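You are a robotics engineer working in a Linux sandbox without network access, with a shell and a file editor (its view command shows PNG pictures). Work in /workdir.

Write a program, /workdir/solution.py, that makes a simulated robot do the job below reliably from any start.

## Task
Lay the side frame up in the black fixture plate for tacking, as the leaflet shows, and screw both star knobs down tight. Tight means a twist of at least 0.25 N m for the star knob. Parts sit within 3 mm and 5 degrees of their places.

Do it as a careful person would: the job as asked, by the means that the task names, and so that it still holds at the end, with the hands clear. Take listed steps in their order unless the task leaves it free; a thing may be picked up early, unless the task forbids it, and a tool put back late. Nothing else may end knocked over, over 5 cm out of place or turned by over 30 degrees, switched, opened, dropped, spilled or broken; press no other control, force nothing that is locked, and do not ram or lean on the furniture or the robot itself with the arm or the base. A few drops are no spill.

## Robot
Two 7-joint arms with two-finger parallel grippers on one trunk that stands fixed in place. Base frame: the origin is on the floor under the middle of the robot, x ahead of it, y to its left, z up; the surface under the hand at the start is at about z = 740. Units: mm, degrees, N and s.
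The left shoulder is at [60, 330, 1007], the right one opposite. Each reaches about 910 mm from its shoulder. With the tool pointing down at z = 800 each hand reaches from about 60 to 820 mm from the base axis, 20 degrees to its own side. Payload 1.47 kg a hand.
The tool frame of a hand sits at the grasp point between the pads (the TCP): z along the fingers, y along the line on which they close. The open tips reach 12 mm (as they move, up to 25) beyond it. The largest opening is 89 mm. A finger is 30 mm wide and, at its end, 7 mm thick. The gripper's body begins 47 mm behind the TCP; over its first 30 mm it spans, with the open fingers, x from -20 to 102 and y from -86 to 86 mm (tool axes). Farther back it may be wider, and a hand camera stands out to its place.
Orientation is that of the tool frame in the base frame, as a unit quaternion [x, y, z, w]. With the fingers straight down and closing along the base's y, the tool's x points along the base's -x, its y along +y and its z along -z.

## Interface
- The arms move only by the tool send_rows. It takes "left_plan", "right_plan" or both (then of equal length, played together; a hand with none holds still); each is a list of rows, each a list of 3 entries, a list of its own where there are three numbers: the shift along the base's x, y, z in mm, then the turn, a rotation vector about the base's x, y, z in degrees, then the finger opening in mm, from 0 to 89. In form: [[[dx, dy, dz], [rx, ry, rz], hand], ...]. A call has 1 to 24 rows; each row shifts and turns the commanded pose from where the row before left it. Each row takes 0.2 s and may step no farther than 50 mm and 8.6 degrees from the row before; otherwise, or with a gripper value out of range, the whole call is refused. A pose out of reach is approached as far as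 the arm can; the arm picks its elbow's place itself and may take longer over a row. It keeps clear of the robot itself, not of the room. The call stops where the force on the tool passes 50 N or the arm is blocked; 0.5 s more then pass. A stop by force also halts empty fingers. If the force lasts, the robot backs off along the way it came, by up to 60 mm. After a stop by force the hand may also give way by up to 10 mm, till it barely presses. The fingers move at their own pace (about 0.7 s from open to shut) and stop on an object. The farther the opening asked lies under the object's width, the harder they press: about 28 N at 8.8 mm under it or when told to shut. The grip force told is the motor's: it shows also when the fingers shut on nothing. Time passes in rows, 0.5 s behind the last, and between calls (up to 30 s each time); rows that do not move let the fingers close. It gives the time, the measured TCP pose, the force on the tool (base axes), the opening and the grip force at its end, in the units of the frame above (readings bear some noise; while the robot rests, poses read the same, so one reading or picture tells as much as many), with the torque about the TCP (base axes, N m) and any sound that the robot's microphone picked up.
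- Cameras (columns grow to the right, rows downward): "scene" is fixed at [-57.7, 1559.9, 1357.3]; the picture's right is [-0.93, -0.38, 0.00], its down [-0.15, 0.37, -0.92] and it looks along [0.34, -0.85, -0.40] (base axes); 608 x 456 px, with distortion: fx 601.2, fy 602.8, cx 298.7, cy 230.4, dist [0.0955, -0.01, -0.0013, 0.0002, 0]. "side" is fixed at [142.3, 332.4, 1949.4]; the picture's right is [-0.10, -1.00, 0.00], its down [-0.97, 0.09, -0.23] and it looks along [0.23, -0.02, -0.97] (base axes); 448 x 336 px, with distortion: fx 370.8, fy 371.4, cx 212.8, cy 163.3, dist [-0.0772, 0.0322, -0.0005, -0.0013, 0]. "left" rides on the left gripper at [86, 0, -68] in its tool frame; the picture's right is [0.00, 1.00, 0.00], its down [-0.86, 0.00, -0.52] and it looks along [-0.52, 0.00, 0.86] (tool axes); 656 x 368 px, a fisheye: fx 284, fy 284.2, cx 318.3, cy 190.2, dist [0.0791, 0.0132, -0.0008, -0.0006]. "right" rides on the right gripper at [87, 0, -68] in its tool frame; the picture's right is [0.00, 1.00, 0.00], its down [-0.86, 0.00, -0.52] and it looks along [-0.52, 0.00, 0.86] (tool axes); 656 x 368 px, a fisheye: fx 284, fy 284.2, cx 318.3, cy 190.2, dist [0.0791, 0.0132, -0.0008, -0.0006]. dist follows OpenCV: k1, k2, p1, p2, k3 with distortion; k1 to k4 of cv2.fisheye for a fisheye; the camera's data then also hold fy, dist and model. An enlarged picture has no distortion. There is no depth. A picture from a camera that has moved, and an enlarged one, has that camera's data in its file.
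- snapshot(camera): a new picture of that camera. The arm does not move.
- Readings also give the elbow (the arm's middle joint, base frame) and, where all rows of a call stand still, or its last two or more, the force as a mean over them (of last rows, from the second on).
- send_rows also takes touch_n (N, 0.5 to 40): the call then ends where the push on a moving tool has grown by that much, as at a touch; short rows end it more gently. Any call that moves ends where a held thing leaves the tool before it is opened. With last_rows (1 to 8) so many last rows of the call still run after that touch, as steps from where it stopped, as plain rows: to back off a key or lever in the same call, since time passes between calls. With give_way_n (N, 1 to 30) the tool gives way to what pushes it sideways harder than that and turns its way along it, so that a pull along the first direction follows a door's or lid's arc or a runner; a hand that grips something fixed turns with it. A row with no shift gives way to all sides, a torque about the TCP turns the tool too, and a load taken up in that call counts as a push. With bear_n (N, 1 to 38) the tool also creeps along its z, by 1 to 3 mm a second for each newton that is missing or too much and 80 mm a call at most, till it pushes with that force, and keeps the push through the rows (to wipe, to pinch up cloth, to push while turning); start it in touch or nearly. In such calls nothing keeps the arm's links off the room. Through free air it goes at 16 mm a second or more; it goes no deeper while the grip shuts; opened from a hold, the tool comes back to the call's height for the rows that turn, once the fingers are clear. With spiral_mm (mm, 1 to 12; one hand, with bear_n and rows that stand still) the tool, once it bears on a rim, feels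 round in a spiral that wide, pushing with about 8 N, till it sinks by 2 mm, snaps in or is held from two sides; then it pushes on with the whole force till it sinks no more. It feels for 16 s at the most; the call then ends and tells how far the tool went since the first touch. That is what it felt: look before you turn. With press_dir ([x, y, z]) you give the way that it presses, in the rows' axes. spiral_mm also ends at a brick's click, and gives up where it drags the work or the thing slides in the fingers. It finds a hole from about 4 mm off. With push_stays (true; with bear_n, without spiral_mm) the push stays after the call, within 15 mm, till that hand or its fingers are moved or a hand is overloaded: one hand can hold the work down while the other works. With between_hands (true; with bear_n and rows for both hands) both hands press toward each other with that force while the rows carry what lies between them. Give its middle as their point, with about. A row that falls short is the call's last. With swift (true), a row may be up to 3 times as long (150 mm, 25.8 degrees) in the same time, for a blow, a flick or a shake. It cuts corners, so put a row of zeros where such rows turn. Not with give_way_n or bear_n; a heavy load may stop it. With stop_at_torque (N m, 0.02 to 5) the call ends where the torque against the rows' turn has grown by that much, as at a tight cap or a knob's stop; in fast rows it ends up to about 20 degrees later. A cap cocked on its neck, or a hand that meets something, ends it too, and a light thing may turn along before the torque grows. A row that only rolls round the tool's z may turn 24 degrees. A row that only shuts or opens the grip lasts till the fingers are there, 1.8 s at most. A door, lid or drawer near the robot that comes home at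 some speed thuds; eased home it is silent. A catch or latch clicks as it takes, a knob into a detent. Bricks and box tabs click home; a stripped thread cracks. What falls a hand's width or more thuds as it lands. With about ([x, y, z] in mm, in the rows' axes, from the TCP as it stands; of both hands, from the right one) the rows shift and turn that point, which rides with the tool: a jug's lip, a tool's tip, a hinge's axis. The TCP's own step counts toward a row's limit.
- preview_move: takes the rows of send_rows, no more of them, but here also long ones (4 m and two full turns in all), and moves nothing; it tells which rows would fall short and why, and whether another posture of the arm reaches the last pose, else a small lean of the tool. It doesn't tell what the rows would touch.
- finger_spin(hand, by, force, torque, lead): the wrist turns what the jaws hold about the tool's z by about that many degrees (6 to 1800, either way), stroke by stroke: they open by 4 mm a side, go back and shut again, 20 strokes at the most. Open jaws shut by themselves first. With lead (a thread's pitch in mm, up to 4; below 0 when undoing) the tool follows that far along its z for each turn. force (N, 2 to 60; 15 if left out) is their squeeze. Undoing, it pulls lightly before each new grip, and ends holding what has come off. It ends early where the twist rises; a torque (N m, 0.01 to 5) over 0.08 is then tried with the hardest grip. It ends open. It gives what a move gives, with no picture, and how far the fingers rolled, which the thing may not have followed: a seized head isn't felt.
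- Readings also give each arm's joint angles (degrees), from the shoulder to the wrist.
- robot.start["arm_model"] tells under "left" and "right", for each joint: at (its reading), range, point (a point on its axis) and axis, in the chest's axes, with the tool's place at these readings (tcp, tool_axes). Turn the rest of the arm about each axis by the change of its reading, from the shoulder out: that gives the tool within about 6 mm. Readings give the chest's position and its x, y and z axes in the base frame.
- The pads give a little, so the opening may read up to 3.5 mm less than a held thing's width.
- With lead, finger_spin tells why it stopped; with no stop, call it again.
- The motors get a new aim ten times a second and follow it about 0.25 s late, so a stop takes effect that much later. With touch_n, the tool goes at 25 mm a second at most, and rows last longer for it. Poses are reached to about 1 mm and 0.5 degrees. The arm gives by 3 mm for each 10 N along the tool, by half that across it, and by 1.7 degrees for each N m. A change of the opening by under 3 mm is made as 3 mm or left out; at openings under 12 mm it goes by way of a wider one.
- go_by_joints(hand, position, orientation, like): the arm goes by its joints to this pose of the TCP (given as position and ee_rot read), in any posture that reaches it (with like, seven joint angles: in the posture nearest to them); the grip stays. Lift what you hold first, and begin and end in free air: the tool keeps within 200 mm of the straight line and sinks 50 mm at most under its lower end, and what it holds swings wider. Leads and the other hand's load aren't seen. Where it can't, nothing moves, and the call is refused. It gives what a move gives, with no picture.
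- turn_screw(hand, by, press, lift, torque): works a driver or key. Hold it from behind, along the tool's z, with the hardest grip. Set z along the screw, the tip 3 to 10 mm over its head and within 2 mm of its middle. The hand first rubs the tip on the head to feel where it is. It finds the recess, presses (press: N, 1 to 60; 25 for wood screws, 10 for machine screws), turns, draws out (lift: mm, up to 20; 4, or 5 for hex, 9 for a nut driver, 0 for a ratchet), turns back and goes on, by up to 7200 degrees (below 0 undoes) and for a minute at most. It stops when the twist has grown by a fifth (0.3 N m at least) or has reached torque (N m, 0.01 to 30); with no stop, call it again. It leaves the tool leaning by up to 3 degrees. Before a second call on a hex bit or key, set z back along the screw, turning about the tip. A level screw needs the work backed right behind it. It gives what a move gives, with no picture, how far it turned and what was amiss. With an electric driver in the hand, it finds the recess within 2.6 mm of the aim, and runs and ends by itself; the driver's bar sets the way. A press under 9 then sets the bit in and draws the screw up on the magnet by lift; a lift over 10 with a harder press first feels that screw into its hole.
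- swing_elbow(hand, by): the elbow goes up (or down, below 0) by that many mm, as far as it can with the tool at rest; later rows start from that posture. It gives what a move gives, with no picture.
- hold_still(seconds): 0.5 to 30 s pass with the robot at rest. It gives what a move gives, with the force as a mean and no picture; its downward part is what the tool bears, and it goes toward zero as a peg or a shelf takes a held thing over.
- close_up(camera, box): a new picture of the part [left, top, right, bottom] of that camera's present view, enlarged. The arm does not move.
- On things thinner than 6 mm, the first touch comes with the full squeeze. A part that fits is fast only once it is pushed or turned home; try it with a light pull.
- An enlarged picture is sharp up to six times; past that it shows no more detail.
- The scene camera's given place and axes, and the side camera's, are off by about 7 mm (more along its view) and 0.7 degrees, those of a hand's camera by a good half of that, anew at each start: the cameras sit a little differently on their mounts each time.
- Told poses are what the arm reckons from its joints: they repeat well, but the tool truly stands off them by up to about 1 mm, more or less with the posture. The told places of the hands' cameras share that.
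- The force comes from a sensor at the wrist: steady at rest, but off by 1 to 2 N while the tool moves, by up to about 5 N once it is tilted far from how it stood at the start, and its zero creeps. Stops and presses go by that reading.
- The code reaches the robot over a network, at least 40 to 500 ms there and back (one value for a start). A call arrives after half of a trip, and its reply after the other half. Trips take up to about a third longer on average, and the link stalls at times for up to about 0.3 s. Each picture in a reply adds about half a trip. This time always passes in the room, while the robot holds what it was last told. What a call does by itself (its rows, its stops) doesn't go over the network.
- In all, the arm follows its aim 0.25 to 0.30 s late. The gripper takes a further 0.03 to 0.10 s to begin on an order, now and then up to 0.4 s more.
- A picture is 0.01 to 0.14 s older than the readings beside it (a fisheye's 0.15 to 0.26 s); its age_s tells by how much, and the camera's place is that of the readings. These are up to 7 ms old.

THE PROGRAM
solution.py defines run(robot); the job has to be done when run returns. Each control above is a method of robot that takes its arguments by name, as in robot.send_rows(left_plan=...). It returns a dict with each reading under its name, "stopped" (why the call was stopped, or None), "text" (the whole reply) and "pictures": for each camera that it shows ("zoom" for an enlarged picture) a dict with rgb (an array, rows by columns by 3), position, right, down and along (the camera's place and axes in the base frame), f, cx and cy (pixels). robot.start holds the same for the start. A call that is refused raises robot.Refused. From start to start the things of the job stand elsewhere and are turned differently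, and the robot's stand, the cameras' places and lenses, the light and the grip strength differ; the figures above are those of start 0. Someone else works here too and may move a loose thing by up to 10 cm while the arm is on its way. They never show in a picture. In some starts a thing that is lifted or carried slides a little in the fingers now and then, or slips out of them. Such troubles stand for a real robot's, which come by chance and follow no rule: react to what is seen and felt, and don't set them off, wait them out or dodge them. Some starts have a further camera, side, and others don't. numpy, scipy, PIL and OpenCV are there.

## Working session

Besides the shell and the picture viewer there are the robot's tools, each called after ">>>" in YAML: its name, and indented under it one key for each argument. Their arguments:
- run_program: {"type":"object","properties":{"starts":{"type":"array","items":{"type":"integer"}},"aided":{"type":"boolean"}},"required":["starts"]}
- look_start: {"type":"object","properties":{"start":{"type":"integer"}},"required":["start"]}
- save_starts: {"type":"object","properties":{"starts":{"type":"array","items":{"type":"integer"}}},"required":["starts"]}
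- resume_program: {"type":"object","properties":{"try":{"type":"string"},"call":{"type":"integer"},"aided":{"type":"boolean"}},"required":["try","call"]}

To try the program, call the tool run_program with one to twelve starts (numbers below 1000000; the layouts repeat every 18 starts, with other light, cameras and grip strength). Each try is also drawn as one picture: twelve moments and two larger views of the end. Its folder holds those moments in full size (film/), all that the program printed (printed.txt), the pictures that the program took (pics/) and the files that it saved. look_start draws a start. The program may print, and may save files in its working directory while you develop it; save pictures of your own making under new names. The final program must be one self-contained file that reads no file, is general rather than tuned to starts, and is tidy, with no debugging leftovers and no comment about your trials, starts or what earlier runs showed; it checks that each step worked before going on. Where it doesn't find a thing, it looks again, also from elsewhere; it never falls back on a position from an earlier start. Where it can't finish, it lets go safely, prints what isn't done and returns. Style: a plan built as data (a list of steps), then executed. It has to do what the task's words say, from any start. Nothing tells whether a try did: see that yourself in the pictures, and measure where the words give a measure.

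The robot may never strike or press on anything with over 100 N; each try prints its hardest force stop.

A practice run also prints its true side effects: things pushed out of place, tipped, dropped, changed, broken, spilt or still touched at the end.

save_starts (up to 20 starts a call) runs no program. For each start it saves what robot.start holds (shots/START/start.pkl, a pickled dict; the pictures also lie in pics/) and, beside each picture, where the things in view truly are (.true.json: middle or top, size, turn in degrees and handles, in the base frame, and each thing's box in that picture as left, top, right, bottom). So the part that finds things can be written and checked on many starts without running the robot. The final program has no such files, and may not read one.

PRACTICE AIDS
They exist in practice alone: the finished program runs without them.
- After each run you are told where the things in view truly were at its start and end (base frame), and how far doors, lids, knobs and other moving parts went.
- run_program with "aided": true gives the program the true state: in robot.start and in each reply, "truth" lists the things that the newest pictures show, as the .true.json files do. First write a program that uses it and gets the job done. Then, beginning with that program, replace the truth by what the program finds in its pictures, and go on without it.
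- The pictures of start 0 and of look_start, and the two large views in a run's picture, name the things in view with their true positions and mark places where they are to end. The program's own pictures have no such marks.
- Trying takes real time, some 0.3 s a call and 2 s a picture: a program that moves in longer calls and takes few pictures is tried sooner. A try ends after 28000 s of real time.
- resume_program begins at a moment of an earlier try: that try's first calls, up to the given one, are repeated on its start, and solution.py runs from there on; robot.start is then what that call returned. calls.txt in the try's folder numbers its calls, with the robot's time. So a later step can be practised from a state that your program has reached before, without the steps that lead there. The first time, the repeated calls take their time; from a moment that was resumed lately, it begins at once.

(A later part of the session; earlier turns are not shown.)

```bash
cd /workdir && ls && wc -l src/*.py solution.py && ls runs | tail -30
```

```text
build.sh
dev.py
ed.py
m0.py
m1.py
m2.py
m3.py
m4.py
mont.py
pics
runs
seg.sh
shots
solution.py
src
start0
t1.py
t10.py
t11.py
t12.py
t13.py
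t14.py
t15.py
t16.py
t17.py
t18.py
t19.py
t2.py
t20.py
t21.py
t3.py
t4.py
t5.py
t6.py
t7.py
t8.py
t9.py
tmp
tr.py
tv.py
x1.py
x2.py
x3.py
x4.py
x5.py
x6.py
xlib.py
   119 src/a_geom.py
   158 src/b_parts.py
   275 src/c_view.py
    91 src/d_kin.py
   292 src/e_hand.py
    94 src/f_tipped.py
    70 src/g_bench.py
   201 src/h_plan.py
   402 src/i_job.py
   125 src/z_debug.py
  1827 solution.py
  3654 total
008_start7
008_start8
009_start18
009_start22
010_start22
011_start22
011_start27
011_start28
011_start29
011_start30
011_start31
012_start18
013_start0
013_start1
013_start2
013_start3
014_start0
015_start0
016_start1
016_start2
016_start4
016_start5
016_start6
016_start7
017_start1
017_start2
017_start3
017_start4
017_start5
017_start7
```

```bash
cd /workdir && cat src/i_job.py
```

```text
# ---------------------------------------------------------------- the job

# Where the cameras look, in the plate's frame: x, y, yaw from the arm's bearing, tilt.
CALIBRATION = {
    "left": [(60, 130, 310, 0), (-60, 130, 220, 10), (0, 0, 180, 31), (-60, -130, 140, 10), (60, -130, 50, 0)],
    "right": [(50, -140, 310, 0), (-60, 0, 200, 25), (-60, -140, 140, 10), (0, -60, 50, 0)]}
# Points of the bench to look at, in the plate's frame; the right hand takes their mirror images.
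SURVEY = [(-170, 150), (-120, 480), (140, 430)]
SECOND_SURVEY = [(120, 100), (-200, 0), (-200, 320), (0, 300), (-150, 620), (100, 620), (280, 330)]


class Scout:
    """Finds things with the hand cameras, and keeps the list of them."""

    def __init__(self, robot):
        self.left, self.right = self.hands = [Hand(robot, "left"), Hand(robot, "right")]
        self.working = self.right
        self.bench = Bench(self.hands)
        self.plates = {}  # the plate's pose as each hand reckons it

    def use(self, hand):
        """Only one hand at a time is over the middle of the bench."""
        if self.working is not hand:
            self.working.park(self.bench.relief())
            self.working = hand
        return hand

    def look_down(self, hand, point, away, twist=180, tilt=31):
        yaw = hand.chain.polar(np.array(point))[0] + twist
        return self.use(hand).look_at(point, away, self.bench.relief(), yaw, tilt)

    def find_plate(self):
        for x, y in ((500, 230), (550, 50), (500, 430), (400, 150)):
            views = [self.look_down(self.left, [x, y, BENCH], 460, 270)]
            peaks = candidates(views, PLATE, Chart([x - 300, y - 350], [x + 300, y + 350], 3), BENCH, [])
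            poses = [fit(views, PLATE.edges, pose, [14, 14, 0, 0, 0, 3]) for _, pose in peaks[:5]]
            best = max(poses, key=lambda pose: support(views, PLATE.edges, pose)[0], default=None)
            if best is not None and likeness(views[0], PLATE, best) > 0.55:
                return best, views
        raise Trouble("the fixture plate was not found")

    def find_leaflet(self, views, plate):
        chart = Chart(plate[:2, 3] + [115, -550], plate[:2, 3] + [400, 550], 3)
        poses = [fit(views, LEAFLET.edges, pose, [10, 25, 0, 0, 0, 3])
                 for _, pose in candidates(views, LEAFLET, chart, BENCH, [])[:4]]
        return max(poses, key=lambda pose: support(views, LEAFLET.edges, pose)[0], default=None)

    def survey(self):
        """Finds the plate, calibrates both hand cameras on it and lists all that stands on the bench."""
        for hand in self.hands:
            hand.straighten(self.bench.relief())
        pose, first = self.find_plate()
        plate, leaflet, seen = Thing(PLATE, pose), Thing(LEAFLET, frame(170) @ pose), []
        self.bench.fixed += [plate, leaflet]
        for hand, views in ((self.left, first), (self.right, [])):
            views += [self.look_down(hand, apply(plate.pose, [x, y, 25]), 250, twist, tilt)
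                      for x, y, twist, tilt in CALIBRATION[hand.side]]
            self.plates[hand], hand.mount = calibrate(views, plate.pose)
            if support(views, PLATE.edges, self.plates[hand])[0] < 0.5:
                raise Trouble(f"the {hand.side} camera's pictures of the plate do not agree")
            plate.pose = self.plates[self.left]
            seen += views + [self.look_down(hand, apply(plate.pose, [x, y * hand.chain.sense, 0]), 450)
                             for x, y in SURVEY]
        self.bench.map_outline(seen)
        pose = self.find_leaflet(seen, plate.pose)
        if pose is not None:
            leaflet.pose = pose
        self.bench.fixed += self.bench.find(seen, RACK, 1, self.bench.outline, BENCH)
        self.take_stock(seen)
        self.search()

    def loose(self, part):
        return [thing for thing in self.bench.loose if thing.shape is part.shape]

    def missing(self):
        """How many parts of each kind are not accounted for."""
        shapes = [thing.shape for thing in self.bench.fixed + self.bench.loose]
        counts = {part.shape: count - shapes.count(part.shape) for part, count in STOCK.items()}
        return {shape: count for shape, count in counts.items() if count}

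    def plate_outline(self):
        return apply(self.plates[self.left], PLATE.solids[0][:4])[:, :2]

    def strays(self):
        """The loose things that lie tipped or on the plate."""
        return [thing for thing in self.bench.loose if thing.tipped or thing.pose[2, 3] > BENCH + 1]

    def take_stock(self, views):
        """Lists the missing parts that these views show standing on the bench or on the plate."""
        for outline, base in ((self.bench.outline, BENCH), (self.plate_outline(), PLATE_TOP)):
            for shape, count in self.missing().items():
                self.bench.loose += self.bench.find(views, shape, count, outline, base)

    def nearest_hand(self, point):
        return min(self.hands, key=lambda hand: abs(hand.chain.polar(point)[1] - 450) - 150 * (hand is self.working))

    def look_round(self, shape, spot):
        """Looks at something strange from several sides, and lists it if it is a thing of this shape."""
        hand, views = self.nearest_hand(spot), []
        for twist, tilt in ((300, 0), (180, 0), (180, 31), (60, 0)):
            with suppress(Trouble):
                views.append(self.look_down(hand, spot, 230 + shape.radius, twist, tilt))
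        thing = len(views) > 1 and self.bench.find_fallen(views, shape, spot)
        if thing:
            self.bench.loose.append(thing)

    def search(self):
        """Looks for the missing parts where they were last, and then all over the bench.

        It breaks off at a stray part, since that may lie on the others.
        """
        bench, visited = self.bench, []
        stops = [(self.nearest_hand(lead), np.r_[lead[:2], BENCH]) for lead in bench.leads[::-1]]
        stops += [(hand, apply(self.plates[self.left], [x, y * hand.chain.sense, 0]))
                  for hand in sorted(self.hands, key=lambda hand: hand is not self.working)
                  for x, y in SECOND_SURVEY + SURVEY]
        for hand, point in stops:
            if not self.missing() or self.strays():
                break
            with suppress(Trouble):
                view = self.look_down(hand, point, 380)
                self.take_stock([view])
                bench.strike_off(view)
                for shape in 2 * list(self.missing()):
                    if shape in self.missing() and not self.strays():
                        spot = bench.strange_spot(view, shape, point, [at for seen, at in visited if seen is shape])
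                        if spot is not None:
                            visited.append((shape, spot))
                            self.look_round(shape, spot)
        if not (self.missing() and self.strays()):
            bench.leads.clear()

    def refit(self, view, thing, shift):
        pose = fit([view], thing.shape.edges, thing.pose, leeway(thing.shape, shift))
        if support([view], thing.shape.edges, pose)[0] < 0.4:
            self.bench.forget(thing)
            raise Lost(f"the {thing.shape.name} is no longer where it was", thing.pose)
        thing.pose = pose

    def inspect(self, move):
        """Looks at a thing and its neighbours from above before reaching for it."""
        thing, shape = move.thing, move.thing.shape
        view = self.use(move.hand).look_at(apply(thing.pose, [0, 0, shape.level]), 200 + 0.55 * shape.radius,
                                           self.bench.relief(), heading(thing.pose @ move.reach))
        self.refit(view, thing, 5)
        if self.bench.strike_off(view):
            raise Trouble(f"something near the {shape.name} has been moved")

    def sight(self, hand, shape, seat):
        """The pose of the part that lies on or about this seat, or None."""
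        for (turn, tilt), spread in zip(((0, 20), (90, 5), (-90, 5)), (4, 8, 12)):
            view = hand.look_at(apply(seat, [0, 0, shape.level]), 190 + 0.55 * shape.radius, self.bench.relief(),
                                heading(hand.pose) + turn, tilt)
            pose = fit([view], shape.edges, seat, leeway(shape, spread))
            if support([view], shape.edges, pose)[0] > 0.42:
                return pose
        return None


class Planner(Scout):
    """Chooses what to take next, with which hand and how."""

    def move_to(self, thing, seats_for, step=None):
        relief = self.bench.relief(without=[thing])
        moves = [best_move(hand, thing, seats_for(hand), relief, step) for hand in self.hands]
        return cheapest(move and replace(move, cost=move.cost + 8 * (move.hand is self.right)) for move in moves)

    def direct_move(self, step, thing):
        if thing.tipped or thing.shape is not step.part.shape:
            return None
        return self.move_to(thing, lambda hand: alike(thing.shape, self.plates[hand] @ step.place), step)

    def built(self, steps):
        return [Thing(step.part.shape, self.plates[self.left] @ step.place) for step in steps]

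    def free_seats(self, part, thing):
        """Free places on the bench where the left hand can take the part with ease, the nearest first."""
        relief = self.bench.relief(without=[thing], adding=self.built(PLAN))
        points, grip = cloud(part.shape.solids) + [0, 0, 16], part.grips[0][1]
        spots = [frame(x, y, BENCH) for x, y in product(range(200, 760, 25), range(-350, 950, 25))]
        spots = [spot for spot in spots if 290 < self.left.chain.polar(spot[:3, 3])[1] < 640
                 and apart(spot, thing.pose) > 30 and relief.lift(apply(spot, [[0, 0, 16]])) < 0]
        seats = (spot @ frame(yaw=yaw) for spot in sorted(spots, key=lambda spot: apart(spot, thing.pose))
                 for yaw in range(0, 360, 30))
        return list(islice((
            seat for seat in seats if relief.lift(apply(seat, points)) < 0
            and all(within(self.bench.outline, corner) > 50 for corner in apply(seat, part.shape.corners))
            and finger_room(part, seat @ grip, relief)[0] == 0 and can_work_at(self.left, seat @ grip, relief)), 200))

    def aside_move(self, thing):
        """Sets a thing down where it is easy to take; a tipped one is turned as far upright as the hand can."""
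        seats = self.free_seats(HANDLING[thing.shape], thing)
        move = self.move_to(thing, lambda hand: seats)
        return move and replace(move, cost=move.cost + DETOUR)

    def ease(self, thing, without=(), adding=()):
        """The cost of taking the thing, if the bench were so changed."""
        relief = self.bench.relief([thing, *without], adding)
        return min(cost_of(next(picks(hand, thing, relief), None)) for hand in self.hands)

    def hemmed_in_later(self, step):
        """A part that is easy to take now, but will not be once the frame stands beside it."""
        plate = self.plate_outline()
        for thing in self.bench.loose:
            earlier = list(takewhile(lambda other: other.part.shape is not thing.shape, PLAN))
            near = max(within(plate, corner) for corner in apply(thing.pose, thing.shape.corners)) > -45
            if near and step in earlier and not thing.tipped:
                gone = [other for other in self.bench.loose if other.shape in {done.part.shape for done in earlier}]
                later = self.ease(thing, gone, self.built(earlier))
                if later > AWKWARD and self.ease(thing) < min(later - DETOUR, 2 * AWKWARD):
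                    return thing
        return None

    def clearing_moves(self, thing):
        """Moves that set aside a neighbour of the thing, each with the cost of taking the thing afterwards."""
        for other in self.bench.loose:
            if 0 < apart(other.pose, thing.pose) < other.shape.radius + thing.shape.radius + 40:
                after = self.ease(thing, [other])
                move = after < self.ease(thing) - DETOUR and self.aside_move(other)
                if move:
                    yield replace(move, cost=move.cost + after)

    def choose(self, step, things):
        """The move that takes one of the things to the step's place, or else prepares that."""
        move = cheapest(self.direct_move(step, thing) for thing in things)
        if cost_of(move) > AWKWARD:
            move = cheapest([move] + [self.aside_move(thing) for thing in things if not (move and thing.set_aside)])
        if cost_of(move) > AWKWARD + DETOUR:
            move = cheapest([move] + [other for thing in things for other in self.clearing_moves(thing)])
        return move

    def next_move(self, step):
        """Strays come first, then what the frame would hem in, then the step's own part."""
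        move = self.choose(step, self.strays())
        hemmed_in = not move and self.hemmed_in_later(step)
        return move or hemmed_in and self.aside_move(hemmed_in) or self.choose(step, self.loose(step.part))


class Job(Planner):
    """Carries the steps out."""

    def __init__(self, robot):
        super().__init__(robot)
        self.placed = {}  # for each step the thing in its place, and the hand that put it there
        self.tight = set()

    def pick(self, move):
        hand, thing, relief = self.use(move.hand), move.thing, self.bench.relief()
        hand.snags.append(thing.pose @ move.reach)
        near = backed_off(thing.pose @ move.reach)
        rise = max(30, relief.lift(apply(near, hand_cloud(Hand.WIDE, move.opening))))
        hand.travel(raised(near, rise), relief)
        if not thing.tipped:
            self.refit(hand.look(), thing, 4)
        goal = thing.pose @ move.reach
        hand.move(raised(backed_off(goal), rise))
        hand.set_fingers(move.opening)
        hand.feel([backed_off(goal), goal], 8)
        if hand.pose[2, 3] > goal[2, 3] + 3:
            if thing.tipped:
                self.bench.forget(thing)
            raise Lost(f"the fingers met something on their way to the {thing.shape.name}", goal)
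        hand.settle(goal)
        self.bench.forget(thing)
        hand.grasp(move.part, goal, move.grip)

    def put(self, hand, seat, entry):
        """Brings the held part over its seat and feels it home."""
        hand.travel(hand.holding_at(raised(seat, entry + 22)), self.bench.relief())
        for _ in range(3):
            over = hand.holding_at(raised(seat, entry + 10))
            hand.move(over)
            hand.settle(over)
            if hand.lower(seat):
                return
            if entry:
                hand.feel_round()
                if hand.lower(seat):
                    return
            hand.move(raised(hand.pose, entry + 14 - hand.height_over(seat)), 10)
        raise Trouble(f"the {hand.part.shape.name} did not go home")

    def lay(self, hand, seat, release):
        """Sets the held part down on the bench."""
        shape = hand.part.shape
        hand.travel(hand.holding_at(raised(seat, 35)), self.bench.relief())
        hand.feel([hand.holding_at(raised(seat, -10))], 5, 3)
        if lean(seat) < 1:
            self.bench.loose.append(Thing(shape, seat, set_aside=True))
        else:
            self.bench.leads.append(seat[:3, 3])
        hand.release(release)
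        hand.snags.clear()
        hand.rise(self.bench.relief(adding=[Thing(shape, seat)]))

    def let_go(self, move):
        """Leaves the held part in its place; a knob is first screwed down."""
        hand, step, thing = move.hand, move.step, Thing(move.thing.shape, move.seat)
        self.bench.fixed.append(thing)
        self.placed[step] = thing, hand
        if step.travel:
            thing.pose = self.plates[hand] @ raised(step.place, -step.travel)
            hand.screw_down((thing.pose @ move.grip)[2, 3])
            self.tight.add(step)
        hand.release(move.release)
        hand.snags.clear()
        hand.rise(self.bench.relief())

    def fetch(self, step):
        """Makes one move towards having the step's part in its place."""
        if self.bench.leads or not self.loose(step.part):
            self.search()
        move = self.next_move(step)
        if move and not move.thing.tipped:
            self.inspect(move)
            move = self.choose(step, [move.thing]) if move.step else self.aside_move(move.thing)
        if not move:
            raise Trouble(f"no {step.part.shape.name} can be taken")
        self.pick(move)
        move.hand.rise(self.bench.relief())
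        if move.step:
            self.put(move.hand, move.seat, step.part.entry)
            self.let_go(move)
        else:
            self.lay(move.hand, move.seat, move.release)

    def check(self, step):
        """Tells whether the part sits in its place; if it lies askew or is not tight, it is set right."""
        thing, hand = self.placed[step]
        shape, seat = thing.shape, self.plates[hand] @ raised(step.place, -step.travel)
        seen = self.sight(self.use(hand), shape, seat)
        if seen is None:
            self.bench.forget(self.placed.pop(step)[0])
            self.tight.discard(step)
            raise Lost(f"the {shape.name} is not in its place", seat)
        turned = abs(heading(inverse(seat) @ seen)) if shape.period > 60 else 0
        if apart(seen, seat) < 2.6 and turned < 3.5 and (step in self.tight or not step.travel):
            return True
        thing.pose = raised(seen, step.travel / 2)
        seat = thing.pose if shape.period <= 60 else seat
        move = best_move(hand, thing, [seat], self.bench.relief(without=[thing]), step)
        if move is None:
            raise Trouble(f"the {shape.name} cannot be set right")
        self.pick(move)
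        if not step.travel:
            hand.feel([hand.holding_at(seat)], 10, 1)
        self.let_go(move)
        return False

    def set_down(self, hand):
        """Lays what the hand holds on a free place of the bench."""
        part, grip, relief = hand.part, inverse(hand.held), self.bench.relief()
        _, _, rest = min(part.grips, key=lambda known: distance(known[1], grip))
        hand.rise(relief)
        for place in self.free_seats(HANDLING[part.shape], Thing(part.shape, hand.pose @ hand.held)):
            crowding, release = finger_room(part, raised(place @ rest @ grip, 6), relief)
            if crowding < DETOUR and can_work_at(hand, place @ rest @ grip, relief):
                self.lay(hand, place @ rest, release)
                return
        raise Trouble(f"there is no place to set the {part.shape.name} down")

    def free_hand(self):
        hand = self.working
        if hand.part:
            self.set_down(hand)
        elif hand.opening < hand.gap - 3:
            hand.release(min(hand.gap + 11, Hand.WIDE))
        hand.rise(self.bench.relief())

    def carry_out(self, step):
        for _ in range(14):
            try:
                self.free_hand()
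                if step not in self.placed:
                    self.fetch(step)
                if step in self.placed and self.check(step):
                    return
            except Trouble as trouble:
                print(f"{step}: {trouble}")
                if isinstance(trouble, Lost):
                    self.bench.leads.append(trouble.where)
        raise Trouble(f"too many tries at the {step}")

    def stand_clear(self):
        with suppress(Trouble):
            self.free_hand()
        with suppress(Trouble):
            self.working.park(self.bench.relief())


def run(robot):
    job, steps = Job(robot), PLAN + LOOK_OVER
    try:
        job.survey()
        while steps:
            job.carry_out(steps[0])
            steps = steps[1:]
    except Trouble as trouble:
        print(f"Stopped: {trouble}. Not done:", ", ".join(map(str, dict.fromkeys(steps))))
    job.stand_clear()
```

```bash
cd /workdir && cat src/e_hand.py src/z_debug.py
```

```text
def cloud(solids):
    """Points on the bounding boxes of the solids."""
    points = []
    for solid in solids:
        low, high = solid.min(axis=0), solid.max(axis=0)
        counts = np.clip(np.ceil((high - low) / 5), 1, 10).astype(int)
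        shares = np.indices(counts + 1).reshape(3, -1).T / counts
        points.append(low + (high - low) * shares[(shares % 1 == 0).any(axis=1)])
    return np.vstack(points)


@lru_cache(maxsize=None)
def hand_cloud(*openings):
    return np.unique(np.vstack([cloud(gripper(opening)) for opening in openings]), axis=0)


class Relief:
    """The heights of the things on the bench, widened by several margins."""
    chart = Chart([-100, -900], [1200, 1200])
    margins = np.array([0, 1.5, 3, 6, 9, 21])

    def __init__(self, things, outline):
        self.outline, heights = outline, np.full(self.chart.size, BENCH, np.float32)
        for solid in sorted((solid for thing in things for solid in thing.solids), key=lambda solid: solid[:, 2].max()):
            self.chart.paint(heights, solid, solid[:, 2].max())
        sizes = (2 * self.margins / self.chart.step + 1).astype(int)
        self.layers = np.dstack([cv2.dilate(heights, cv2.getStructuringElement(cv2.MORPH_ELLIPSE, (size, size)))
                                 for size in sizes])
        self.cores = cv2.erode(heights, np.ones((5, 5), np.uint8))

    def cells(self, points):
        cells = np.clip(np.round(self.chart.cells(points)).astype(int), 0, np.subtract(self.chart.size, 1))
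        return cells[..., 0], cells[..., 1]

    def height(self, points):
        """The height of what is surely under each point."""
        return self.cores[self.cells(points)]

    def depths(self, points):
        return (self.layers[self.cells(points)] - points[:, 2:]).max(axis=0)

    def room(self, points):
        """The widest margin that the points keep to all sides; below 0 if they touch something."""
        return max(self.margins[self.depths(points) < -0.8], default=-1)

    def lift(self, points):
        """How far the points have to rise to pass everything safely."""
        return self.depths(points)[-1] + 15


class Hand:
    """One arm with its gripper and camera."""
    WIDE = 89.0

    def __init__(self, robot, side):
        self.robot, self.side = robot, side
        self.chain = Chain(robot.start, side)
        self.mount = np.zeros(6)
        self.opening = self.WIDE
        self.part = self.held = None
        self.snags = []
        self.note(robot.start)

    def note(self, reply):
        self.pose = frame(*reply[self.side + "_position"])
        self.pose[:3, :3] = Rotation.from_quat(reply[self.side + "_ee_rot"]).as_matrix()
        self.joints = np.array(reply[self.side + "_joint angles"])
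        self.gap, self.force = reply[self.side + "_opening"], np.linalg.norm(reply[self.side + "_wrist_force"])
        stopped = reply.get("stopped") or ""
        if self.part and ("left the tool" in stopped or self.gap < self.opening + 1.2):
            name, self.part = self.part.shape.name, None
            raise Lost(f"the {name} slipped out of the fingers", self.pose)
        return stopped

    # ---- moving

    def send(self, poses, **options):
        """One call with a row for each pose; tells why it stopped, if it did."""
        rows = [[(b[:3, 3] - a[:3, 3]).tolist(), turn_of(b @ inverse(a)).tolist(), float(self.opening)]
                for a, b in zip([self.pose] + poses, poses)]
        try:
            return self.note(self.robot.send_rows(**{self.side + "_plan": rows}, **options))
        except self.robot.Refused as refusal:
            raise Trouble(f"a move of the {self.side} hand was refused: {refusal}") from refusal

    def follow(self, poses, **options):
        """Moves through the poses, taking them up again where a call fell short; tells why it stopped."""
        hitches = 0
        while poses:
            stopped = self.send(poses[:24], **options)
            if stopped:
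                return stopped
            misses = [distance(self.pose, pose) for pose in poses[:24]]
            if misses[-1] < 5:
                poses = poses[24:]
            elif self.force > 7:
                return "it bears on something"
            elif hitches < 2:
                hitches, nearest = hitches + 1, int(np.argmin(misses))
                poses = self.line(self.pose, poses[nearest]) + poses[nearest + 1:]
            else:
                raise Trouble(f"the {self.side} hand does not reach")
        return ""

    @staticmethod
    def line(start, goal, step=49.0):
        """Evenly spaced poses from start to goal."""
        shift, turn = goal[:3, 3] - start[:3, 3], turn_of(goal @ inverse(start))
        count = int(max(np.linalg.norm(shift) / step, np.linalg.norm(turn) / 8.3)) + 1
        return [between(start, goal, share) for share in np.linspace(0, 1, count + 1)[1:]]

    def drive(self, poses):
        """Follows the poses through free air and comes to rest at the last."""
        legs = zip([self.pose] + poses, poses + poses[-1:])
        stopped = self.follow([pose for start, goal in legs for pose in self.line(start, goal)])
        if stopped:
            raise Trouble(f"the {self.side} hand did not get through: {stopped}")

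    def move(self, goal, step=30.0):
        self.drive(self.line(self.pose, goal, step))

    def feel(self, goals, force, step=4.0):
        """Moves gently through the goals, till it touches something."""
        legs = zip([self.pose] + goals, goals)
        self.follow([pose for start, goal in legs for pose in self.line(start, goal, step)], touch_n=force)

    def settle(self, goal):
        """Creeps up to the goal by halves, since small steps overshoot."""
        for _ in range(3):
            if apart(self.pose, goal) < 0.45:
                break
            self.send([between(self.pose, goal, 0.5)])

    def twist(self, angle, shift, step, **options):
        """Turns about the upright through the TCP; tells whether it was stopped."""
        x, y, z = self.pose[:3, 3]
        shares = np.linspace(0, 1, int(np.ceil(abs(angle) / step)) + 1)[1:]
        return bool(self.follow([frame(x, y, z + t * shift, t * angle) @ frame(-x, -y, -z) @ self.pose
                                 for t in shares], **options))

    def body(self):
        """Points on the hand and on what it holds, in the tool's frame."""
        points = hand_cloud(round(self.gap))
        return np.vstack([points, apply(self.held, cloud(self.part.shape.solids))]) if self.part else points

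    def rise(self, relief):
        """Goes straight up till it is clear of everything."""
        lift = min(relief.lift(apply(self.pose, self.body())), self.chain.headroom(self.pose))
        if lift > 0:
            self.move(raised(self.pose, lift), 15)

    def route(self, goal, relief, pull):
        """A way round the shoulder with its cost, or None.

        An empty hand stays high. A part is carried low, slowly and away from the bench's edges.
        """
        poses, body = self.chain.arc(self.pose, goal, self.joints[6], pull, 30 if self.part else 46), self.body()
        needs = np.array([relief.lift(apply(pose, body)) for pose in poses])
        rooms = np.array([self.chain.headroom(pose) for pose in poses])
        heights = np.array([pose[2, 3] for pose in poses])
        if np.any((np.maximum(needs, 0) > rooms)[1:]) or needs.max() > 280:
            return None
        if self.part:
            floors, count = heights + needs, np.arange(len(poses))
            floors[[0, -1]] = np.maximum(floors, heights)[[0, -1]]
            floors = np.max(floors - 25 * np.maximum(np.abs(count - count[:, None]) - 1, 0), axis=1)
            risk = 3 * np.mean([max(0, 80 - within(relief.outline, pose[:3, 3])) for pose in poses])
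        else:
            floors, risk = np.maximum(heights, np.max((heights + needs)[needs > 0], initial=BENCH)), 0
        lifts = np.minimum(floors - heights, np.maximum(rooms, 0))
        return floors.mean() + risk + abs(pull) / 4, [raised(pose, lift) for pose, lift in zip(poses, lifts)]

    def travel(self, goal, relief):
        """Goes up as far as the way needs, round the shoulder, and down to the goal."""
        routes = [self.route(goal, relief, pull) for pull in (0, 60, -60, 130, -130, 200)]
        if not any(routes):
            raise Trouble(f"the {self.side} hand has no free way")
        _, poses = min(filter(None, routes), key=lambda route: route[0])
        up = self.line(self.pose, poses[0], 30) + poses[:1] if poses[0][2, 3] > self.pose[2, 3] + 1 else []
        down = poses[-1:] + self.line(poses[-1], goal, 30) if poses[-1][2, 3] > goal[2, 3] + 1 else []
        self.drive(up + poses[1:] + down)

    def straighten(self, relief):
        """Brings a drifting elbow back up, where the hand has room for it."""
        joints = self.chain.solve(self.pose)
        if joints is None or abs(self.joints[2]) < 15:
            return
        sweep = [self.chain.forward(self.joints + t * (joints - self.joints))[0] for t in (0.25, 0.5, 0.75)]
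        if all(relief.lift(apply(pose, self.body())) < 0 for pose in sweep):
            orientation = Rotation.from_matrix(self.pose[:3, :3]).as_quat()
            with suppress(self.robot.Refused):
                self.note(self.robot.go_by_joints(hand=self.side, position=self.pose[:3, 3].tolist(),
                                                  orientation=orientation.tolist(), like=joints.tolist()))
            self.send([self.pose])

    def park(self, relief):
        side = self.chain.sense
        self.travel(pointing_down(300, 640 * side, 1070, 130 * side), relief)

    # ---- looking

    def viewpoints(self, point, away, yaw, tilt, relief):
        """Poses from which the camera looks at the point, those nearest to this yaw first."""
        bearing, radius = self.chain.polar(point)
        for shift, turn in product((0, 50, 100, 160), sorted(range(-180, 180, 20), key=abs)):
            aim = self.chain.around(bearing, radius + shift * np.sign(500 - radius))
            pose = pointing_down(*aim, point[2], yaw + turn, tilt)
            pose = pose @ frame(pitch=-31) @ frame(z=-away) @ frame(pitch=31) @ inverse(EYE)
            if (self.chain.headroom(pose) > 60 and self.chain.solve(pose) is not None
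                    and relief.lift(apply(pose, hand_cloud(self.WIDE))) < 0):
                yield pose

    def look_at(self, point, away, relief, yaw, tilt=31.0):
        for goal in islice(self.viewpoints(np.array(point), away, yaw, tilt, relief), 0, 9, 3):
            with suppress(Trouble):
                self.travel(goal, relief)
                self.straighten(relief)
                return self.look()
        raise Trouble(f"the {self.side} hand cannot look there")

    def look(self):
        if not self.part and self.opening != self.WIDE:
            self.set_fingers(self.WIDE)
        picture = self.robot.close_up(camera=self.side, box=[144, 0, 512, 368])["pictures"]["zoom"]
        return View(picture, self.pose, self.gap, self.mount)

    # ---- holding

    def set_fingers(self, opening):
        self.opening = opening
        self.send([self.pose])

    def shut_on(self, part):
        self.set_fingers(max(0, part.width - 12))
        if not part.width - 4.5 < self.gap < part.width + 4.5:
            raise Lost(f"the fingers did not shut on the {part.shape.name}", self.pose)

    def grasp(self, part, goal, grip):
        """Shuts the fingers on the part; they centre it between them."""
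        self.shut_on(part)
        x, _, z = apply(inverse(self.pose), goal[:3, 3])
        self.part, self.held = part, frame(x, 0, z) @ inverse(grip)

    def release(self, opening):
        self.part = None
        self.set_fingers(opening)

    def holding_at(self, pose):
        """The tool's pose that brings the held part to this pose."""
        return pose @ inverse(self.held)

    def height_over(self, seat):
        return (self.pose @ self.held)[2, 3] - seat[2, 3]

    def measure_slide(self):
        """Sees how far the part has slid down between the pads."""
        view, edges, pose = self.look(), self.part.shape.edges, raised(self.pose @ self.held, -5)
        pose = fit([view], edges, pose, [0, 0, 9, 0, 0, 0], frame(*pose[:3, 3]))
        if support([view], edges, pose)[0] > 0.35:
            self.held = inverse(self.pose) @ pose

    def lower(self, seat):
        """Lowers the held part till it bears; tells whether it is then down on its seat."""
        self.feel([raised(self.pose, -self.height_over(seat) - 5)], 6, 2)
        if 2 < self.height_over(seat) < 9:
            self.feel([raised(self.pose, -self.height_over(seat) - 2)], 12, 2)
        if self.height_over(seat) > 7:
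            self.measure_slide()
        return self.height_over(seat) < 7

    def feel_round(self):
        self.send([self.pose] * 4, bear_n=10, spiral_mm=4, press_dir=[0, 0, -1])

    def screw_down(self, floor):
        """Turns the held knob clockwise, stroke by stroke, till it is tight; the TCP stays above the floor."""
        knob, top, turned = self.part, self.pose, 0.0
        self.part = None
        while turned < 4000:
            start, room = self.pose, 160 + self.chain.sense * self.joints[6]
            sweep = knob.shape.period * (room // knob.shape.period)
            height = top[2, 3] - THREAD_PITCH * (turned + sweep) / 360
            sink = np.clip(start[2, 3] - max(height, floor), 0, 2)
            stiff = self.twist(-sweep, -sink, 20 if height > floor + 2 else 8, stop_at_torque=0.4)
            turned += (heading(start) - heading(self.pose) + 20) % 360 - 20
            if stiff and self.twist(-16, 0, 2, stop_at_torque=0.25):
                return
            self.set_fingers(knob.width + 14)
            room = 160 - self.chain.sense * self.joints[6]
            self.twist(knob.shape.period * (room // knob.shape.period), 0, 22)
            self.settle(frame(*top[:2, 3], self.pose[2, 3], heading(self.pose)) @ DOWN)
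            self.shut_on(knob)
        raise Trouble(f"the {knob.shape.name} does not tighten")


# ---- development hooks (not part of the final program)
import pickle as _pk, traceback as _tb, os as _os
np.set_printoptions(precision=2, suppress=True, linewidth=200)
_log = open("trace.txt", "w", buffering=1)
_views = open("views.pkl", "wb")
_state = {"t": 0, "n": 0, "calls": 0}
def dbg(*a): print(f"[{_state['t']:.0f}|{_state['calls']}]", *a, file=_log)
def _p(p): return np.round(np.r_[p[:3, 3], heading(p), lean(p)], 1)
_note = Hand.note
def _n(h, r):
    _state["t"] = r.get("t", 0); _state["calls"] += 1; _state["text"] = r.get("text", "")
    try: return _note(h, r)
    finally: dbg("    .", h.side[0], _p(h.pose), "J", np.round(h.joints).astype(int), "F", r[h.side + "_wrist_force"], "M", r[h.side + "_moment"][2], "gap", h.gap, (r.get("stopped") or "")[:90], *([f"SOUND {r[k]}" for k in r if "sound" in k and r[k]]))
Hand.note = _n
_drive = Hand.drive
def _d(h, poses):
    try: _drive(h, poses)
    except Trouble as e:
        dbg("DRIVE", e, "goal", _p(poses[-1]), "n", len(poses), h.chain.solve(poses[-1])); raise
Hand.drive = _d
_send = Hand.send
def _s(h, poses, **o):
    r = _send(h, poses, **o)
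    if not r and "bear_n" not in o and distance(h.pose, poses[-1]) >= 5: dbg("SHORT", _p(poses[-1]), len(poses), repr(_state["text"][-200:]))
    return r
Hand.send = _s
_vi = View.__init__
def _v(v, picture, tool, opening, mount):
    _vi(v, picture, tool, opening, mount); _state["calls"] += 1
    p = dict(picture); p["rgb"] = None; p["call"] = _state["calls"] - 2
    p["rgb"] = cv2.imencode(".png", picture["rgb"])[1]
    v.number = _state["n"]; _state["n"] += 1
    _pk.dump((p, tool, opening, mount), _views); _views.flush(); dbg("VIEW", v.number)
View.__init__ = _v
def _wrap(cls, name, before=None, after=None):
    f = getattr(cls, name)
    def g(*a, **k):
        x = before(*a, **k) if before else None
        r = f(*a, **k)
        if after: after(x, r, *a, **k)
        return r
    setattr(cls, name, staticmethod(g) if isinstance(cls.__dict__[name], staticmethod) else g)
def _six(m): return np.r_[m[:3, 3], turn_of(m)]
_fits = open("fits.pkl", "wb")
_fit = fit
def fit(views, edges, pose, spread, about=None):
    r = _fit(views, edges, pose, spread, about)
    who = _tb.extract_stack(limit=3)[-2].name
    if who in ("refit", "measure_slide", "sight"):
        a = pose if about is None else about
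        name = [k for k, v in globals().items() if isinstance(v, Shape) and v.edges is edges][0]
        dbg("FIT", who, name, "view", views[0].number, "d", _six(inverse(a) @ r @ inverse(pose) @ a), "sup", np.array(support(views, edges, r)))
        _pk.dump((who, name, views[0].number, pose, r, spread, about), _fits); _fits.flush()
    return r
_wrap(Job, "carry_out", lambda j, s: dbg("STEP", s))
_ti = Trouble.__init__
def _t(e, m, *a): Exception.__init__(e, m); dbg("TROUBLE", m)
Trouble.__init__ = _t
def _m(j, r): dbg("MOVE", r.thing.shape.name, r.hand.side, "direct" if r.step else "ASIDE", round(r.cost, 1), "pick", _p(r.thing.pose @ r.reach), r.opening, "put", _p(r.seat @ r.grip), r.release)
_wrap(Job, "pick", _m)
_wrap(Hand, "lower", None, lambda x, r, h, seat: dbg("LOWER", h.part.shape.name, r, "off", _six(inverse(seat) @ h.pose @ h.held)))
_wrap(Hand, "screw_down", lambda *a: _state["calls"], lambda x, r, h, f: dbg("SCREW", _state["calls"] - x, h.pose[2, 3] - f))
def _state_dump(j):
    dbg("SURVEY", [_p(p) for p in j.plates.values()], [h.mount for h in j.hands], {s.name: n for s, n in j.missing().items()})
    _pk.dump(dict(fixed=[(t.shape.name, t.pose) for t in j.bench.fixed], loose=[(t.shape.name, t.pose) for t in j.bench.loose], outline=j.bench.outline,
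                  plates=list(j.plates.values()), mounts=[h.mount for h in j.hands], start={k: v for k, v in j.left.robot.start.items() if k != "pictures"}), open("bench.pkl", "wb"))
_wrap(Scout, "survey", None, lambda x, r, j: _state_dump(j))
_scores = []
_examine = examine
def examine(*a):
    r = _examine(*a); _scores.append(round(float(r[0]), 2)); return r
_wrap(Bench, "find", lambda *a: _scores.clear(), lambda x, r, b, v, s, *a: dbg("FIND", s.name, a[-1], [tuple(np.round(_p(t.pose)[[0, 1, 3]]).tolist()) for t in r], sorted(_scores)[::-1][:6]))
_wrap(Bench, "strike_off", lambda b, v: list(b.loose), lambda x, r, b, v: [dbg("STRUCK", t.shape.name, _p(t.pose)) for t in x if t not in b.loose])
def _truth(r):
    tr = r.get("truth")
    if isinstance(tr, dict): tr = tr.get("things", tr)
    return tr
_look = Hand.look
class _Spy:
    def __init__(s, r): s.__dict__["r"] = r
    def __getattr__(s, n):
        f = getattr(s.r, n)
        if n != "close_up": return f
        def g(**k):
            r = f(**k); _state["truth"] = _truth(r); return r
        return g
_fallen = open("fallen.pkl", "wb")
_any = fit_any_pose
def _ff(b, views, shape, spot): _state["things"] = [(t.shape.name, t.pose) for t in b.fixed + b.loose]; _state["outline"] = b.outline
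_wrap(Bench, "find_fallen", _ff)
def fit_any_pose(views, masks, shape, relief, centre):
    pose, s = _any(views, masks, shape, relief, centre)
    mid = apply(pose, shape.middle); tr = _state.get("truth") or []
    t = min(tr, key=lambda t: np.linalg.norm(np.array(t["centre"]) - mid), default={})
    dbg("ANY", shape.name, [v.number for v in views], "spot", centre, "sure", round(s, 2), "mid", mid, "z", pose[:3, 2], "truth", t.get("name"), t.get("centre"), t.get("tilt"))
    _pk.dump((shape.name, [v.number for v in views], centre, _state["things"], _state["outline"], pose, s, tr), _fallen); _fallen.flush()
    return pose, s
DROP = 0.0
_rng = np.random.default_rng()
_dropped = set()
_drive2 = Hand.drive
def _dd(h, poses):
    key = _state.get("step")
    if h.part and len(poses) > 6 and key not in _dropped and _tb.extract_stack(limit=2)[0].name == "travel":
        _dropped.add(key)
        if _rng.random() < DROP:
            legs = zip([h.pose] + poses, poses); poses = [p for a, b in legs for p in h.line(a, b)]
            n = int(_rng.integers(1, len(poses))); name = h.part.shape.name
            if n > 8: _drive2(h, poses[:n - 8]); poses = poses[n - 8:]; n = 8
            seq = poses[:n + 2]; w = h.part.width
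            rows = [[(b[:3, 3] - a[:3, 3]).tolist(), turn_of(b @ inverse(a)).tolist(), float(h.opening if k < n - 2 else w + 8)] for k, (a, b) in enumerate(zip([h.pose] + seq, seq))]
            h.part = None; h.opening = w + 8
            h.note(h.robot.send_rows(**{h.side + "_plan": rows}))
            dbg("INJECTED", name, _p(h.pose))
            raise Lost(f"the {name} was dropped for a test", h.pose)
    _drive2(h, poses)
Hand.drive = _dd
_wrap(Job, "carry_out", lambda j, s: _state.update(step=s))
_run = run
def run(robot):
    try: _run(_Spy(robot))
    except Exception:
        dbg(_tb.format_exc()); print("CRASH", _tb.format_exc()[-400:])
```

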